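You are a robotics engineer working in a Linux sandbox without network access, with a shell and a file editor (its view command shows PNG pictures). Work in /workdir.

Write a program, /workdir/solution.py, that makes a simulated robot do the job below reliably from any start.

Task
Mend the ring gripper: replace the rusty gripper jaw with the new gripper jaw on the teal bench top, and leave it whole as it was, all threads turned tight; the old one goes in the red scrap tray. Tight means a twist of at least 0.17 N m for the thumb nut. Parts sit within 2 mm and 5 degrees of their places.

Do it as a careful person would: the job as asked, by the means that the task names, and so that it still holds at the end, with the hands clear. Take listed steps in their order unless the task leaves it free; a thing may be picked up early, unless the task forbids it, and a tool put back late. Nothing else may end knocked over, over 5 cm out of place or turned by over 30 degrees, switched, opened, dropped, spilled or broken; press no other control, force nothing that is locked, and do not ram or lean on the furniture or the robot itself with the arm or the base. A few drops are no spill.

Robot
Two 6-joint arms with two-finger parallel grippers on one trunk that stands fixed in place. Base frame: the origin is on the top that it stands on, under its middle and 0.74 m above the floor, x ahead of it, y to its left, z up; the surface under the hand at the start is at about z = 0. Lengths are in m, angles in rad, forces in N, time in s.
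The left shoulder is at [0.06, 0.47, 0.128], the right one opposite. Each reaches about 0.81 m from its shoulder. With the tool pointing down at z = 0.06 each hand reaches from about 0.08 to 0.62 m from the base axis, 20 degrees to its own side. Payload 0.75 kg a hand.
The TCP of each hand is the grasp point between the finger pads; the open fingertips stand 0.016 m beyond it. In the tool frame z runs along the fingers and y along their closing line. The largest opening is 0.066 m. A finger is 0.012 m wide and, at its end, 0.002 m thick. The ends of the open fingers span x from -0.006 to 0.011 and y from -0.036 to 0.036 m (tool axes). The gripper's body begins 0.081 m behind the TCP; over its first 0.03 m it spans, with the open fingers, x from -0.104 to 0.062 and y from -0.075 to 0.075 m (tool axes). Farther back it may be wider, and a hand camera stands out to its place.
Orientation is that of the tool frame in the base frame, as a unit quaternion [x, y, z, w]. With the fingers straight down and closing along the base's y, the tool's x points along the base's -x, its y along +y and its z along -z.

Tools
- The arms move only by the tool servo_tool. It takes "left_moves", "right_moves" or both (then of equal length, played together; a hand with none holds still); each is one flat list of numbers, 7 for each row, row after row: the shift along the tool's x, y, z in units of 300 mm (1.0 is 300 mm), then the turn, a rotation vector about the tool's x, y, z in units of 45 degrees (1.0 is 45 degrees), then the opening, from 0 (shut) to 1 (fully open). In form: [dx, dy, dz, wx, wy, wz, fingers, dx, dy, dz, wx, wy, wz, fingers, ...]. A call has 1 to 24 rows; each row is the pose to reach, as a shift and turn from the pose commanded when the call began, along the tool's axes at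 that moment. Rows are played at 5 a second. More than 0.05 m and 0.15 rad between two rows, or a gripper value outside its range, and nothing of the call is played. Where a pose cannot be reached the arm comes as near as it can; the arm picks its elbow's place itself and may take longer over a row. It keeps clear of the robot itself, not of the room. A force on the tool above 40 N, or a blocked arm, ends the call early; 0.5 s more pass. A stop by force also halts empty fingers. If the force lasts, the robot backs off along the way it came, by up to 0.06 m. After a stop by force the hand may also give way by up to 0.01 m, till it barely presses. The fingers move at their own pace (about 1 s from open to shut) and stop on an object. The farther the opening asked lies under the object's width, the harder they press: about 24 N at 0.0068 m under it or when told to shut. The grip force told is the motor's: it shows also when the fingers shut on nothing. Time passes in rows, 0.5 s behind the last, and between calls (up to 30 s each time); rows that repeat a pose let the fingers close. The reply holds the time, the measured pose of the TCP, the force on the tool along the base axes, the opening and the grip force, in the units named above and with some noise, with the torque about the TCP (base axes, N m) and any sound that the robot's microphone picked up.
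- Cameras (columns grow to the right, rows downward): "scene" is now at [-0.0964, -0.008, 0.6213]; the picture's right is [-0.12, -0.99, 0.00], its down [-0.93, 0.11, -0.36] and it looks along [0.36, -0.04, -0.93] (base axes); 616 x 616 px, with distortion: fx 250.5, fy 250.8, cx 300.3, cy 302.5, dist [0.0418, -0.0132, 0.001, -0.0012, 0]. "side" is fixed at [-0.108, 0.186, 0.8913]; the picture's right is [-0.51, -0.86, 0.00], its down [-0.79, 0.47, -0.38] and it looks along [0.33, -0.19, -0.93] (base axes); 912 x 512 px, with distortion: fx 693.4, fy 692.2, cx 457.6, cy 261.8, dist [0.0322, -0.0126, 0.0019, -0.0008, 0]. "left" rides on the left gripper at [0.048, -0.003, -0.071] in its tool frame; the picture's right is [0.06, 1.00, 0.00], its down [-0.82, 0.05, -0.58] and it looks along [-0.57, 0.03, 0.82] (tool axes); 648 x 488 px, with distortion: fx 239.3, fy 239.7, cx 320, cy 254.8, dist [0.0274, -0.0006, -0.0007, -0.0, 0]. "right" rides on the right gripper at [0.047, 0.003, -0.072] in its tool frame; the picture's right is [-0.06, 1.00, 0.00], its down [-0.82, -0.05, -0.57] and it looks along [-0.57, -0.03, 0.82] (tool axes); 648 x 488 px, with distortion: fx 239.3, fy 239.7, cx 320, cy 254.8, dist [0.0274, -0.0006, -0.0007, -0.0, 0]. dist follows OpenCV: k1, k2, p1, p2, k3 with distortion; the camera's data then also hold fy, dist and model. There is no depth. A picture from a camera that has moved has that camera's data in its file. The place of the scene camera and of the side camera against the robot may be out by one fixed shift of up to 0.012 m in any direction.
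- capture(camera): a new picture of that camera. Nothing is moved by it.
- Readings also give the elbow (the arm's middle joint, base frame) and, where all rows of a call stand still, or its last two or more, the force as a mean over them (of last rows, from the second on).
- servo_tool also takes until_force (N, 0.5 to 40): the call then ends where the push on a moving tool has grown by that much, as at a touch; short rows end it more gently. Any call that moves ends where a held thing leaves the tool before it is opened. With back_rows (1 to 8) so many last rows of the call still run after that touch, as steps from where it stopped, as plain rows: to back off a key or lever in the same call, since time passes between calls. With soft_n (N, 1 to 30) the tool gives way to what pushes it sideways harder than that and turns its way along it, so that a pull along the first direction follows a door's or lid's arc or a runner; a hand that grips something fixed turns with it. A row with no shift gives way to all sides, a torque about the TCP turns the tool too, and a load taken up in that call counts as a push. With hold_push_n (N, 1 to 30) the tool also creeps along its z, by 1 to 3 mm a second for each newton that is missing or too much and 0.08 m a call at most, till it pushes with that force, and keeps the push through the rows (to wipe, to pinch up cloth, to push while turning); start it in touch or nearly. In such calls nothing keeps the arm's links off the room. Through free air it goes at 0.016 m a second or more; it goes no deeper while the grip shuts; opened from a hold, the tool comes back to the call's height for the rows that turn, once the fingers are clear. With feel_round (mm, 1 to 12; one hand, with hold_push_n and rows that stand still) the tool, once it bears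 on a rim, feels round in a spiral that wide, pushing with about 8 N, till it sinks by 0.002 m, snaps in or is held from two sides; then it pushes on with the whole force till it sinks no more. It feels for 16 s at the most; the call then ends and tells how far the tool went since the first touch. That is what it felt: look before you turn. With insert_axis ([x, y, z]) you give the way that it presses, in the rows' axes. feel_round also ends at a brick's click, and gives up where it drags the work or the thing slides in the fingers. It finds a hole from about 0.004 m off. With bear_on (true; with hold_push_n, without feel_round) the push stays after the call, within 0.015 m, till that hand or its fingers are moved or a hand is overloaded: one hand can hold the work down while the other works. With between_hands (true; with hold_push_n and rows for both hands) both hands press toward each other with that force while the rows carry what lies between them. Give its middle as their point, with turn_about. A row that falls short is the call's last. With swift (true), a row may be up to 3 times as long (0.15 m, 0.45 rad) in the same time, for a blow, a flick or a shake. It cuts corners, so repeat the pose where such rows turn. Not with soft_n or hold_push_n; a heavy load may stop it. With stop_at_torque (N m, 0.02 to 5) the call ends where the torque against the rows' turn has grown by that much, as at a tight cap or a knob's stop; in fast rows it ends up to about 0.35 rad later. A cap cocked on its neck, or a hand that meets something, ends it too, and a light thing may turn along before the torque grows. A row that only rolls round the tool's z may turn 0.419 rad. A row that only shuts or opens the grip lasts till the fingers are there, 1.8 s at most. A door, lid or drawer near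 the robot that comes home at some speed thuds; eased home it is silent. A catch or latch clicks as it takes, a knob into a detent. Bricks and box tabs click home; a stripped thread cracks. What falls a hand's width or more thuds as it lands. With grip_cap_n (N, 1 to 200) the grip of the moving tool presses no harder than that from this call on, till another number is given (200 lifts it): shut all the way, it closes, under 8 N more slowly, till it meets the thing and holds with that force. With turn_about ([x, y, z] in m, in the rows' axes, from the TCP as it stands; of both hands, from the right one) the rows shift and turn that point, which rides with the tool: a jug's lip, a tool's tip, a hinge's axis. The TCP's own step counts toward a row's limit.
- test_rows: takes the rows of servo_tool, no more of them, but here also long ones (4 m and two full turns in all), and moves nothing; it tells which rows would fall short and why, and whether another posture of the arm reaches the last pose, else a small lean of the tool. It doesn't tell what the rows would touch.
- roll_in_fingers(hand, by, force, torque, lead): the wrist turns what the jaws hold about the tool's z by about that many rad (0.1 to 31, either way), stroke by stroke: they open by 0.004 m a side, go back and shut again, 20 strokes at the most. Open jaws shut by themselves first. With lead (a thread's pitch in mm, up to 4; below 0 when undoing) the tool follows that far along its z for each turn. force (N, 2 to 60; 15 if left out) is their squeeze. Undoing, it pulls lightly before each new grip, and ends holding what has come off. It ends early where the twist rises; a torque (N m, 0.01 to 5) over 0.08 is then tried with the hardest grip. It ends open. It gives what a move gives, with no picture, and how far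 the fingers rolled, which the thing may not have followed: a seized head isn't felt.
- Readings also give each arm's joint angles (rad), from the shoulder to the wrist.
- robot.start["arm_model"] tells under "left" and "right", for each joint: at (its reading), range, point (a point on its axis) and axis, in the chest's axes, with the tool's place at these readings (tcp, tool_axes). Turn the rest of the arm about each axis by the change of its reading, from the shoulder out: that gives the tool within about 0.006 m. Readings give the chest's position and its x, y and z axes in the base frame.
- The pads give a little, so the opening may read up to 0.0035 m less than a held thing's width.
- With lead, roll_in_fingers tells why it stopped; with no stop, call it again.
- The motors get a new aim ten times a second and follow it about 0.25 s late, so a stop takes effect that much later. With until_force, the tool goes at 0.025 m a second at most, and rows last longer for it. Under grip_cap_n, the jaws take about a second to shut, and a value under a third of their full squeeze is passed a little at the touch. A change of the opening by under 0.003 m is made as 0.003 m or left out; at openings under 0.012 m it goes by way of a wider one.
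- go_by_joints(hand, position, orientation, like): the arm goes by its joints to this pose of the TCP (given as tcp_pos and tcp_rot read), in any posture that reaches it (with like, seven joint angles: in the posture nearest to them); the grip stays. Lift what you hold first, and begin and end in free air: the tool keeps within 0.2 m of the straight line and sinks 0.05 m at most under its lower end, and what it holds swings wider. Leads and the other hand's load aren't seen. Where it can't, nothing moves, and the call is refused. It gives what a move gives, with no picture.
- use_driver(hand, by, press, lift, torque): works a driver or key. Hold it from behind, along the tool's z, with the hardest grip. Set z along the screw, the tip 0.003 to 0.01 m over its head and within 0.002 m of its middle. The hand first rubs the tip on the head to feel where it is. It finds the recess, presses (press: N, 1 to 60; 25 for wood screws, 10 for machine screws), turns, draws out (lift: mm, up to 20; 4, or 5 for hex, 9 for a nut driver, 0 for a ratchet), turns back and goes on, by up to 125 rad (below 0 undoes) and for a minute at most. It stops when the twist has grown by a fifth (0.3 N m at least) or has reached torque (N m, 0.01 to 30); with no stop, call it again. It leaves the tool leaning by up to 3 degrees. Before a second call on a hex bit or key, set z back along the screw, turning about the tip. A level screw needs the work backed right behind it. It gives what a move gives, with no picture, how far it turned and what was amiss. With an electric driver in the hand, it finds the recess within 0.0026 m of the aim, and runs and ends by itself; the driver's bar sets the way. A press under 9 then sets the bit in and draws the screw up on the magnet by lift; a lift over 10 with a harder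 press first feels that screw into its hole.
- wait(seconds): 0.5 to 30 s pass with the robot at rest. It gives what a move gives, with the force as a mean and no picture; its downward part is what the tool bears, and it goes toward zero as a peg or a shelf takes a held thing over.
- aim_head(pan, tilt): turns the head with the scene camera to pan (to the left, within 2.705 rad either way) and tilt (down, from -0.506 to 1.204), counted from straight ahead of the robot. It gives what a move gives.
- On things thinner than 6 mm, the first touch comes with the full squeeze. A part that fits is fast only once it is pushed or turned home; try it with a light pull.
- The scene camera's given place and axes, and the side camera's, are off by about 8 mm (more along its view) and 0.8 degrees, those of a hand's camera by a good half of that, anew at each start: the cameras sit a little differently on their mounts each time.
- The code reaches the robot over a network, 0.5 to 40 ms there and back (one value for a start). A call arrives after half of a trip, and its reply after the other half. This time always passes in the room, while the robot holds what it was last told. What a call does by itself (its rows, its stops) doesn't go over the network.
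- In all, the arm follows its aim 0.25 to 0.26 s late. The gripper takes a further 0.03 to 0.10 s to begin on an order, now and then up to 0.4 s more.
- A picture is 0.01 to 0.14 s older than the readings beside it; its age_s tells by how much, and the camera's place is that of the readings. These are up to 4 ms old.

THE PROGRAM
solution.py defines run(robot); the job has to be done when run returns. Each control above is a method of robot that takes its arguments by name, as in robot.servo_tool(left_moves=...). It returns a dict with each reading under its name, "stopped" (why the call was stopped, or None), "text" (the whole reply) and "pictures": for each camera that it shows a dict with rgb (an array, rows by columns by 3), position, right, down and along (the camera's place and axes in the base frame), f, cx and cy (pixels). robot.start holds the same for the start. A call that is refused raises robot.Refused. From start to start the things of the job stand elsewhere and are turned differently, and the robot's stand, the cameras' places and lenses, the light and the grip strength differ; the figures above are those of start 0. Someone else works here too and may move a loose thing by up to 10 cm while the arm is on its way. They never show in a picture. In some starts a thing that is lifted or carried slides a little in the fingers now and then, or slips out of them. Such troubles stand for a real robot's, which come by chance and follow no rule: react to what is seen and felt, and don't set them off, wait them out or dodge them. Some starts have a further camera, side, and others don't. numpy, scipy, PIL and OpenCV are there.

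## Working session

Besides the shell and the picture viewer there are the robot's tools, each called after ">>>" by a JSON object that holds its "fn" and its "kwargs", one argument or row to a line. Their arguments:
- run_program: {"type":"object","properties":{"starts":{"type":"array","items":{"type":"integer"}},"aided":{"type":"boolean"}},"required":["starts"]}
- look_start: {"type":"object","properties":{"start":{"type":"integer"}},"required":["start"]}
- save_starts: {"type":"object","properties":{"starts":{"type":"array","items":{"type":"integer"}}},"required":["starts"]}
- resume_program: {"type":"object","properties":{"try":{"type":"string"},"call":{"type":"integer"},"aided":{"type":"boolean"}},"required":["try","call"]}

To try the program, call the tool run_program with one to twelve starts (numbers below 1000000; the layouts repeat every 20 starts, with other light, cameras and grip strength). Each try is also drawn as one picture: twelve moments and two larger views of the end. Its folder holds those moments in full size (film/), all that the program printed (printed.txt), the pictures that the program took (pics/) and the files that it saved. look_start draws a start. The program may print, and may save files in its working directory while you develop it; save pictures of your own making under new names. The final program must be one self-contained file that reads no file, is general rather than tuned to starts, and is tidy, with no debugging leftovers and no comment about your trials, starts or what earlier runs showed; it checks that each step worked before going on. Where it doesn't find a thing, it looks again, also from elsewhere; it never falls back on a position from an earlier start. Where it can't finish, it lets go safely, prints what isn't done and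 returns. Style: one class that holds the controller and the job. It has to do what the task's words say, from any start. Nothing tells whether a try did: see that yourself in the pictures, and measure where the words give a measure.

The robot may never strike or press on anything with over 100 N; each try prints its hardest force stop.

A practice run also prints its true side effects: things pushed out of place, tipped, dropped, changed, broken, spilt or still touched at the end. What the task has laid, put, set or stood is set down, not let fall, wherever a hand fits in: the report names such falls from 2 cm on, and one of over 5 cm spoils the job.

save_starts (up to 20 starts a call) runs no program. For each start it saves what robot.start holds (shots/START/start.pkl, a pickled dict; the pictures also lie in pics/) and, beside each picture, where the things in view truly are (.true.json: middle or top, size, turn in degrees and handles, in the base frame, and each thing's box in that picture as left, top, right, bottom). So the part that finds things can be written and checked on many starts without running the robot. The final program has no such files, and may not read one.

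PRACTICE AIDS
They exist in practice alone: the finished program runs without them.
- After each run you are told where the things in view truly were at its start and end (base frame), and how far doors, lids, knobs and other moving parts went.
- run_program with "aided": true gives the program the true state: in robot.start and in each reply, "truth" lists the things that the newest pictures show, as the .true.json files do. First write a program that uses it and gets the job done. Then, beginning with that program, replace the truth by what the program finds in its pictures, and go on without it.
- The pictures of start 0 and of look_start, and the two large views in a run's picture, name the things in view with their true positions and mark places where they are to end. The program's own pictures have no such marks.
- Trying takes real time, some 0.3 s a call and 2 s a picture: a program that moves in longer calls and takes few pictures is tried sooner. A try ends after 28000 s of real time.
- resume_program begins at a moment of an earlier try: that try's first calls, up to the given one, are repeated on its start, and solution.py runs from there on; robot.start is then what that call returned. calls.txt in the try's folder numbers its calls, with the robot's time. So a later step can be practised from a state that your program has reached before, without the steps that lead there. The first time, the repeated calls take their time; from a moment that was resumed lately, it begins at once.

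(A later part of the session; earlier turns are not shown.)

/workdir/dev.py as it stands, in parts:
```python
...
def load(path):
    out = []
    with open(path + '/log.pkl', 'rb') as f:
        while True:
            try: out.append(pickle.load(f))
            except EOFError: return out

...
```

```bash
cd /workdir && time python db.py "new jaw" 2 v; python db.py rusty 3 v;  python db.py cover 3 v; python db.py ring 3 v
```

```text
Counter({'right': 66, 'none': 22, 'WRONG': 18, 'MISS': 1}) mean s 1.0 colour of right [0.07, 0.18, 0.34, 0.48] share [0.66, 0.69, 0.78, 0.83]
024_start11_039_L new jaw WRONG [ 25.5 -46.7   5.4 -86.2] 0.73/33 col 0.05
024_start15_030_L new jaw WRONG [26.3  4.3  0.  -0.1] 0.86/63 col 0.45
024_start19_039_L new jaw WRONG [  0.8  41.5 -13.2 -84.3] 0.63/54 col 0.83
024_start19_063_n new jaw MISS None 0.00/0 col 0.00
024_start2_035_L new jaw WRONG [-125.6   73.7   15.5 -131.5] 0.72/38 col 1.00
024_start4_000_n new jaw WRONG [ 182.6  100.8   14.4 -128.1] 0.71/44 col 0.18
024_start4_034_L new jaw WRONG [-101.6   91.5   15.9 -132.1] 0.77/56 col 1.00
024_start5_036_L new jaw WRONG [-215.7  164.7   48.3  -90.5] 0.74/50 col 1.00
024_start5_039_L new jaw WRONG [-194.7  167.2   50.3  -93.2] 0.61/34 col 1.00
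024_start5_045_L new jaw WRONG [-118.1  156.    59.   -90.3] 0.59/56 col 0.99
024_start8_000_n new jaw WRONG [ -26.4    8.7    6.9 -105.4] 0.81/63 col 0.47
024_start9_035_L new jaw WRONG [-126.8  156.6   58.1 -132.9] 0.94/31 col 1.00
024_start9_038_L new jaw WRONG [-126.5  157.    57.9 -133. ] 0.85/29 col 1.00
025_start18_033_L new jaw WRONG [-213.3  144.2   43.1  -84.9] 0.68/54 col 1.00
025_start20_040_L new jaw WRONG [-169.2  263.5   58.6 -132.9] 0.78/64 col 1.00
025_start26_033_L new jaw WRONG [-150.6  235.8   57.6 -132.1] 0.81/54 col 1.00
025_start26_039_L new jaw WRONG [ 21.4  -1.7  17.2 -90.3] 0.72/33 col 0.52
025_start34_035_L new jaw WRONG [-384.7  178.4   64.  -138.4] 0.82/40 col 1.00
025_start8_000_n new jaw WRONG [-27.9   8.6   6.1 -96.3] 0.81/68 col 0.48
Counter({'right': 38, 'WRONG': 20, 'none': 17, 'MISS': 1}) mean s 2.2 colour of right [0.6, 0.64, 0.72, 0.76] share [0.76, 0.77, 0.81, 0.87]
024_start19_108_n rusty jaw WRONG [-128.1 -303.9  -30.4  -94. ] 0.65/31 col 0.12
024_start2_108_n rusty jaw WRONG [ -50.2 -226.3  -49.4  -90.9] 0.62/40 col 0.08
024_start3_108_n rusty jaw WRONG [ -47.7 -180.7  -22.4 -136.5] 0.93/26 col 0.08
024_start4_041_L rusty jaw WRONG [ -76.  -305.9    2.9  -86.5] 0.63/50 col 0.04
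024_start8_082_L rusty jaw WRONG [ -54.  -243.4  -22.7  -89. ] 0.58/31 col 0.04
024_start8_095_L rusty jaw WRONG [-100.4 -349.5   13.2  -91.8] 0.59/33 col 0.25
024_start9_044_L rusty jaw MISS None 0.82/23 col 0.00
024_start9_046_L rusty jaw WRONG [-3.5  7.   4.  -0.1] 0.85/70 col 0.66
025_start10_109_L rusty jaw WRONG [ -58.1 -249.1  -21.3  -90.5] 0.64/35 col 0.05
025_start20_041_L rusty jaw WRONG [-208.7 -455.6   24.   -96.4] 0.64/45 col 0.02
025_start20_081_n rusty jaw WRONG [ -15.8 -201.2  -52.6  -91.3] 0.63/55 col 0.04
025_start26_040_L rusty jaw WRONG [  69.6 -399.4   28.5 -109.7] 0.74/34 col 0.06
025_start27_090_L rusty jaw WRONG [ -91.2 -250.2  -47.1  -89.2] 0.60/55 col 0.19
025_start27_091_L rusty jaw WRONG [-100.8 -230.7  -36.7  -92.3] 0.63/50 col 0.02
025_start27_092_L rusty jaw WRONG [-119.5 -211.5  -38.2  -91.8] 0.74/34 col 0.07
025_start27_095_L rusty jaw WRONG [-105.9 -235.8  -38.4  -89.6] 0.76/32 col 0.13
025_start27_097_L rusty jaw WRONG [-116.6 -225.9  -39.8 -135.6] 0.66/43 col 0.02
025_start27_099_L rusty jaw WRONG [-111.5 -250.1  -49.7  -91.1] 0.66/46 col 0.23
025_start33_108_n rusty jaw WRONG [ -64.2 -100.4  -29.   -92.5] 0.83/45 col 0.18
025_start34_036_L rusty jaw WRONG [-0.6  7.   4.8 -0.2] 0.92/55 col 0.61
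025_start34_040_L rusty jaw WRONG [-7.2 25.4  9.3 -7.5] 0.89/47 col 0.47
Counter({'right': 38, 'none': 34, 'WRONG': 11}) mean s 0.7 colour of right [0.45, 0.6, 0.7, 0.76] share [0.67, 0.8, 0.86, 0.9]
024_start15_030_L jaw cover WRONG [13.5 32.6 -6.3 -1.1] 0.92/111 col 0.74
024_start1_030_L jaw cover WRONG [ 7.7 15.1 -8.9 -5.5] 1.00/27 col 0.99
024_start1_033_L jaw cover WRONG [ 91.8 120.6  -7.2 -18.3] 0.61/53 col 0.87
024_start8_039_L jaw cover WRONG [-27.3 -78.3 -17.7 -18.8] 0.69/50 col 0.00
025_start18_039_L jaw cover WRONG [-299.2  371.9  -17.3  -26.6] 0.59/36 col 0.67
025_start20_034_L jaw cover WRONG [-3.1  6.6 -8.7 -4.3] 0.96/27 col 0.95
025_start21_033_L jaw cover WRONG [ 5.6  5.2 -2.5 -1.5] 0.91/109 col 0.70
025_start21_040_L jaw cover WRONG [ 34.2  19.2 -18.6 -21.7] 0.76/42 col 0.30
025_start34_039_L jaw cover WRONG [-39.5 241.7 -17.7 -16.9] 0.79/42 col 0.07
025_start34_040_L jaw cover WRONG [ 106.2 -189.4  -22.4  -16.3] 0.93/27 col 0.12
025_start8_038_L jaw cover WRONG [-0.4 10.7 -8.9 -3.5] 1.00/39 col 0.98
Counter({'right': 40, 'none': 31, 'WRONG': 13}) mean s 0.7 colour of right [0.1, 0.21, 0.52, 0.8] share [0.76, 0.79, 0.86, 0.9]
024_start15_030_L guard ring WRONG [58.8  2.9 -5.8 -2.8] 0.68/70 col 0.46
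024_start15_035_L guard ring WRONG [ 9.8 22.7 -8.3 -4.1] 0.67/66 col 0.46
024_start19_039_L guard ring WRONG [10.9 36.3 -8.2 -5.8] 0.68/49 col 0.40
024_start8_033_L guard ring WRONG [ 9.3 13.9 -8.4 -1.3] 0.77/54 col 0.77
024_start9_037_L guard ring WRONG [ -0.8   4.3 -17.7 -18.7] 1.00/46 col 0.55
025_start15_039_L guard ring WRONG [  18.2 -159.7  -19.6  -14.2] 0.69/31 col 0.00
025_start20_031_L guard ring WRONG [-5.7 -5.1  4.8 -0.8] 0.70/81 col 0.61
025_start20_034_L guard ring WRONG [ 3.3 15.7 -7.  -1.4] 0.62/62 col 0.38
025_start34_036_L guard ring WRONG [ -2.2 -11.7  -8.8  -7.1] 1.00/29 col 0.94
025_start34_039_L guard ring WRONG [-1.5 -7.6 -8.4 -5. ] 0.93/37 col 0.89
025_start34_040_L guard ring WRONG [-39.2 159.  -18.  -19.5] 0.67/48 col 0.00
025_start8_038_L guard ring WRONG [ 9.  14.  -8.4 -1.1] 0.81/59 col 0.79
025_start8_044_L guard ring WRONG [14.3 32.7 -8.2 -7.4] 0.73/37 col 0.80
real	0m53.844s
user	1m45.509s
sys	0m0.502s
```

```bash
cd /workdir && n=$(grep -n "out of the reach" runs/025_start20/trace.txt | head -1 | cut -d: -f1); sed -n "$((n-8)),\$p" runs/025_start20/trace.txt | grep -v " dip \|> land\|< True\|> follow\|> line_up\|> screw_on\|> bring\|> discover\|roll \|> sits\|> tighten\|> travel\| load \|wrist_span" | sed 's/  */ /g; s/\[ /[/g; s/ \]/]/g' | cut -c1-175 | grep -v "look#" | head -64
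```

```text
 557 707.2 == screw on the thumb nut 1
 557 707.2 > fetch thumb nut 1 .
 563 723.6 accept thumb nut 1 True 0.70/33 [35. 16.7 -19.5 8.8 -13. -0.4] at [24.9 146.5 -18.7 8.7 -12.9 -0.2] true-est [18.8 3. 33.3] yaw 153.0 tilt 150/16
 563 723.6 TROUBLE Trouble('the thumb nut 1 lies out of the reach of the fingers')
 563 723.6 > fetch thumb nut 1 .
 567 728.8 accept thumb nut 1 True 0.74/40 [39.1 12.3 0.8 9.1 -16.2 1.2] at [64. 158.9 -17.9 18. -29. 1.2] true-est [-6. -3.7 20.8] yaw 157.0 tilt 180/34
 576 737.8 TROUBLE Trouble('something is in the way')
 576 737.8 > fetch thumb nut 1 .
 580 742.0 accept thumb nut 1 False 0.50/29 [0.9 -0.8 -0.2 -0.2 -0.4 -0.3] at [64.9 158.1 -18.1 17.7 -29.4 1.] 
 580 742.0 accept thumb nut 1 True 0.68/61 [-12.1 -8.9 53. 0.8 -149.2 -24.4] at [51.9 150. 35.1 -0.9 -179.9 -0.1] true-est [-0.9 -1. -1.1] yaw 157.0 tilt 180/180
 580 742.0 TROUBLE Trouble('the thumb nut 1 is not where it was')
 580 742.0 > fetch thumb nut 1 .
 585 749.0 accept thumb nut 1 True 0.60/55 [0.5 -1.4 -0.2 0.2 0.2 -0.] at [52.4 148.6 35. -1. -179.8 -0.4] true-est [-1.3 0.3 -1.] yaw 157.0 tilt 180/180
 591 754.1 accept thumb nut 1 True 0.67/58 [0.3 0.1 0.2 0.1 -0.2 -0.] at [52.7 148.7 35.2 -1. -179.9 -0.6] true-est [-1.7 0.2 -1.2] yaw 157.0 tilt 180/180
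 592 755.2 grip rank 135 lean 45 left [1.2 0.6 1.6 -0.2 1.7 2.9]
 595 758.7 > put_aside thumb nut 1 .
 599 767.6 > set_down [37. 160.3 9.9]
 609 776.0 > leave thumb nut 1
 613 780.0 accept thumb nut 1 True 0.77/57 [0.5 2.1 -1.5 -0. 0.5 -0.4] at [-110.4 133.9 10.4 -67.5 -67.3 72.3] true-est [-2.7 -1.6 -0.3] yaw 91.0 tilt 90/87
 613 780.0 > fetch thumb nut 1 .
 618 787.3 accept thumb nut 1 True 0.81/67 [-1.5 0.2 0.4 0. -2.7 -0.1] at [-111.9 134.1 10.8 -69.6 -69.2 70.9] true-est [-1.1 -1.9 0.1] yaw 91.0 tilt 90/90
 624 792.2 accept thumb nut 1 True 0.77/55 [0.1 0.7 0.8 0. -0.7 1.3] at [-111.8 134.9 11.6 -69.5 -70.7 71.5] true-est [-1.2 -2.2 -0.4] yaw 91.0 tilt 90/90
 624 792.2 grip rank 45 lean 45 left [2.1 0.4 2. -0.7 1.3 2.5]
 627 795.9 > put_aside thumb nut 1 .
 631 802.4 > set_down [20. 160. 0.]
 641 811.4 > leave thumb nut 1
 645 814.6 accept thumb nut 1 True 0.86/54 [-0.7 -0.1 -1.9 0.2 0.1 -0.] at [-129.1 130.6 -2.4 0.8 -0.1 92.4] true-est [-2. -1.4 2.4] yaw 129.0 tilt 0/1
 645 814.6 > fetch thumb nut 1 .
 650 821.6 accept thumb nut 1 True 0.92/65 [-1. 0.2 2.3 -0.2 -0.3 -0.] at [-130.1 130.8 -0.2 0.3 -0.2 92.4] true-est [-0.9 -1.7 0.2] yaw 129.0 tilt 0/0
 655 825.7 accept thumb nut 1 True 0.88/68 [0.1 0.5 -0. -0.2 -0.4 -0.] at [-130. 131.3 -0.2 -0.1 -0.3 92.4] true-est [-0.9 -2.2 0.2] yaw 129.0 tilt 0/0
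 655 825.7 grip rank 0 lean 0 left [1.7 0.1 2.2 -0. 0.9 2.8]
 658 829.4 < [120. 450.] 
 658 829.4 > start_thread thumb nut 1 2.094 7.854
 658 829.4 > insert thumb nut 1 [150.2 73.8 69.]
 676 845.9 > comes_off thumb nut 1
 677 846.6 < False 
 760 959.0 > leave thumb nut 1 threaded
 764 963.2 > check_seat . thumb nut 1
 764 963.2 > visit [150.2 73.8 69.] 0.08853
 767 968.4 == True 210 calls 213 s
 767 968.4 == screw on the thumb nut 2
 767 968.4 > fetch thumb nut 2 .
 771 974.4 accept thumb nut 2 True 0.99/67 [0. -0.2 1.3 0.2 -0. 0.] at [-68.5 129.5 0.7 0. -0.3 -44.6] true-est [-0.4 -1.5 -0.7] yaw 24.0 tilt 0/0
 776 978.5 accept thumb nut 2 True 0.86/65 [0.2 0.2 -0.2 0.1 -0.2 0.] at [-68.3 129.7 0.6 0.2 -0.4 -44.6] true-est [-0.6 -1.7 -0.6] yaw 24.0 tilt 0/0
 777 979.4 grip rank 0 lean 1 left [1.5 0.1 2.2 -0. 0.9 2.8]
 780 982.7 < [110. 440.] 
 780 982.7 > start_thread thumb nut 2 1.92 7.679
 780 982.7 > insert thumb nut 2 [110.6 6.7 69.]
 796 997.2 > comes_off thumb nut 2
 797 997.9 < False 
 884 1112.6 > leave thumb nut 2 threaded
 888 1116.4 > check_seat . thumb nut 2
 888 1116.4 > visit [110.6 6.7 69.] -0.1009
 891 1121.4 == True 124 calls 129 s
 891 1121.4 == screw on the thumb nut 3
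 891 1121.4 > fetch thumb nut 3 .
 895 1127.9 accept thumb nut 3 True 0.94/65 [0.3 0.7 -1. 0.1 -0.1 0.] at [130.1 211.1 1. 0. -0.2 -0.3] true-est [-3.1 0.9 -1.] yaw 59.0 tilt 0/0
 900 1132.4 accept thumb nut 3 False 0.45/35 [0.9 -6.4 -8.5 -2.7 -11.6 -0.3] at [131.1 204.7 -7.5 -2.6 -11.8 -0.5] 
 900 1132.4 accept thumb nut 3 True 0.64/35 [25.5 12.4 8.9 119.9 15.9 -117.4] at [155.6 223.5 9.9 119.8 16.1 -117.7] true-est [-22.2 -6.9 0.3] yaw 99.0 tilt 78/91
 900 1132.4 TROUBLE Trouble('the thumb nut 3 is not where it was')
 900 1132.4 > fetch thumb nut 3 .
 905 1140.8 accept thumb nut 3 False 0.44/37 [-0.4 -3.3 4.5 1.2 -4.1 -1.4] at [155.2 220.2 14.5 125.2 15.5 -114.1] 
 905 1140.8 accept thumb nut 3 True 0.73/55 [-55.4 -16. -1.1 -13.5 -3.6 175.3] at [100.2 207.5 8.8 -7.9 81.6 10.] true-est [0.3 1.2 -1.3] yaw 99.0 tilt 79/82
 905 1140.8 TROUBLE Trouble('the thumb nut 3 is not where it was')
```

```bash
cd /workdir && python - <<'EOF'
from g2 import *
L=load('/workdir/runs/025_start20');i=0;prev=None
for kind,a,b,c in L:
    if kind in('mark','start'): continue
    i+=1
    if (553<=i<=568 or 890<=i<=901) and isinstance(b,dict):
        T=[(np.round(np.array(t['centre'])*1e3).astype(int).tolist(),t['tilt']) for t in b.get('truth') or [] if t['name']=='thumb nut']
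        print(i,kind[:5],b['time_s'],b['left_tcp_pos'],b['left_width'],b['left_contact_force'],[l for l in b['text'].split('\n') if l.startswith('heard')],T if T!=prev else '');prev=T
EOF
sed -n '/== screw on the thumb nut 3/,/is not where/p' runs/025_start20/trace.txt | sed 's/  */ /g' | cut -c1-170 | head -20
```

```text
553 servo 696.4 [0.1575, 0.0357, 0.1226] 0.0656 [0.6, -1.0, -6.1] [] [([277, 242, 17], 0), ([138, 159, 17], 0), ([81, 158, 17], 0)]
 891 1121.4 == screw on the thumb nut 3
 891 1121.4 > screw_on thumb nut 3
 891 1121.4 > bring thumb nut 3 .
 891 1121.4 > fetch thumb nut 3 .
 892 1123.2 > travel [279.6 240.3 81. ]
 895 1127.9 look#113 loc=False 0.00/0 corr [ 0. 0. 0. -0. -0. 0.]
 895 1127.9 > follow . thumb nut 3
 895 1127.9 accept thumb nut 3 True 0.94/65 [ 0.3 0.7 -1. 0.1 -0.1 0. ] at [130.1 211.1 1. 0. -0.2 -0.3] true-est [-3.1 0.9 -1. ] yaw 59.0 tilt 0/0
 900 1132.4 look#114 loc=False 0.00/0 corr [0. 0. 0. 0. 0. 0.]
 900 1132.4 > follow . thumb nut 3
 900 1132.4 accept thumb nut 3 False 0.45/35 [ 0.9 -6.4 -8.5 -2.7 -11.6 -0.3] at [131.1 204.7 -7.5 -2.6 -11.8 -0.5] 
 900 1132.4 > discover . thumb nut 3
 900 1132.4 accept thumb nut 3 True 0.64/35 [ 25.5 12.4 8.9 119.9 15.9 -117.4] at [ 155.6 223.5 9.9 119.8 16.1 -117.7] true-est [-22.2 -6.9 0.3] yaw 99.0 tilt 78/91
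 900 1132.4 TROUBLE Trouble('the thumb nut 3 is not where it was')Traceback (most recent call last):
  File "<stdin>", line 8, in <module>
KeyError: 'time_s'
```

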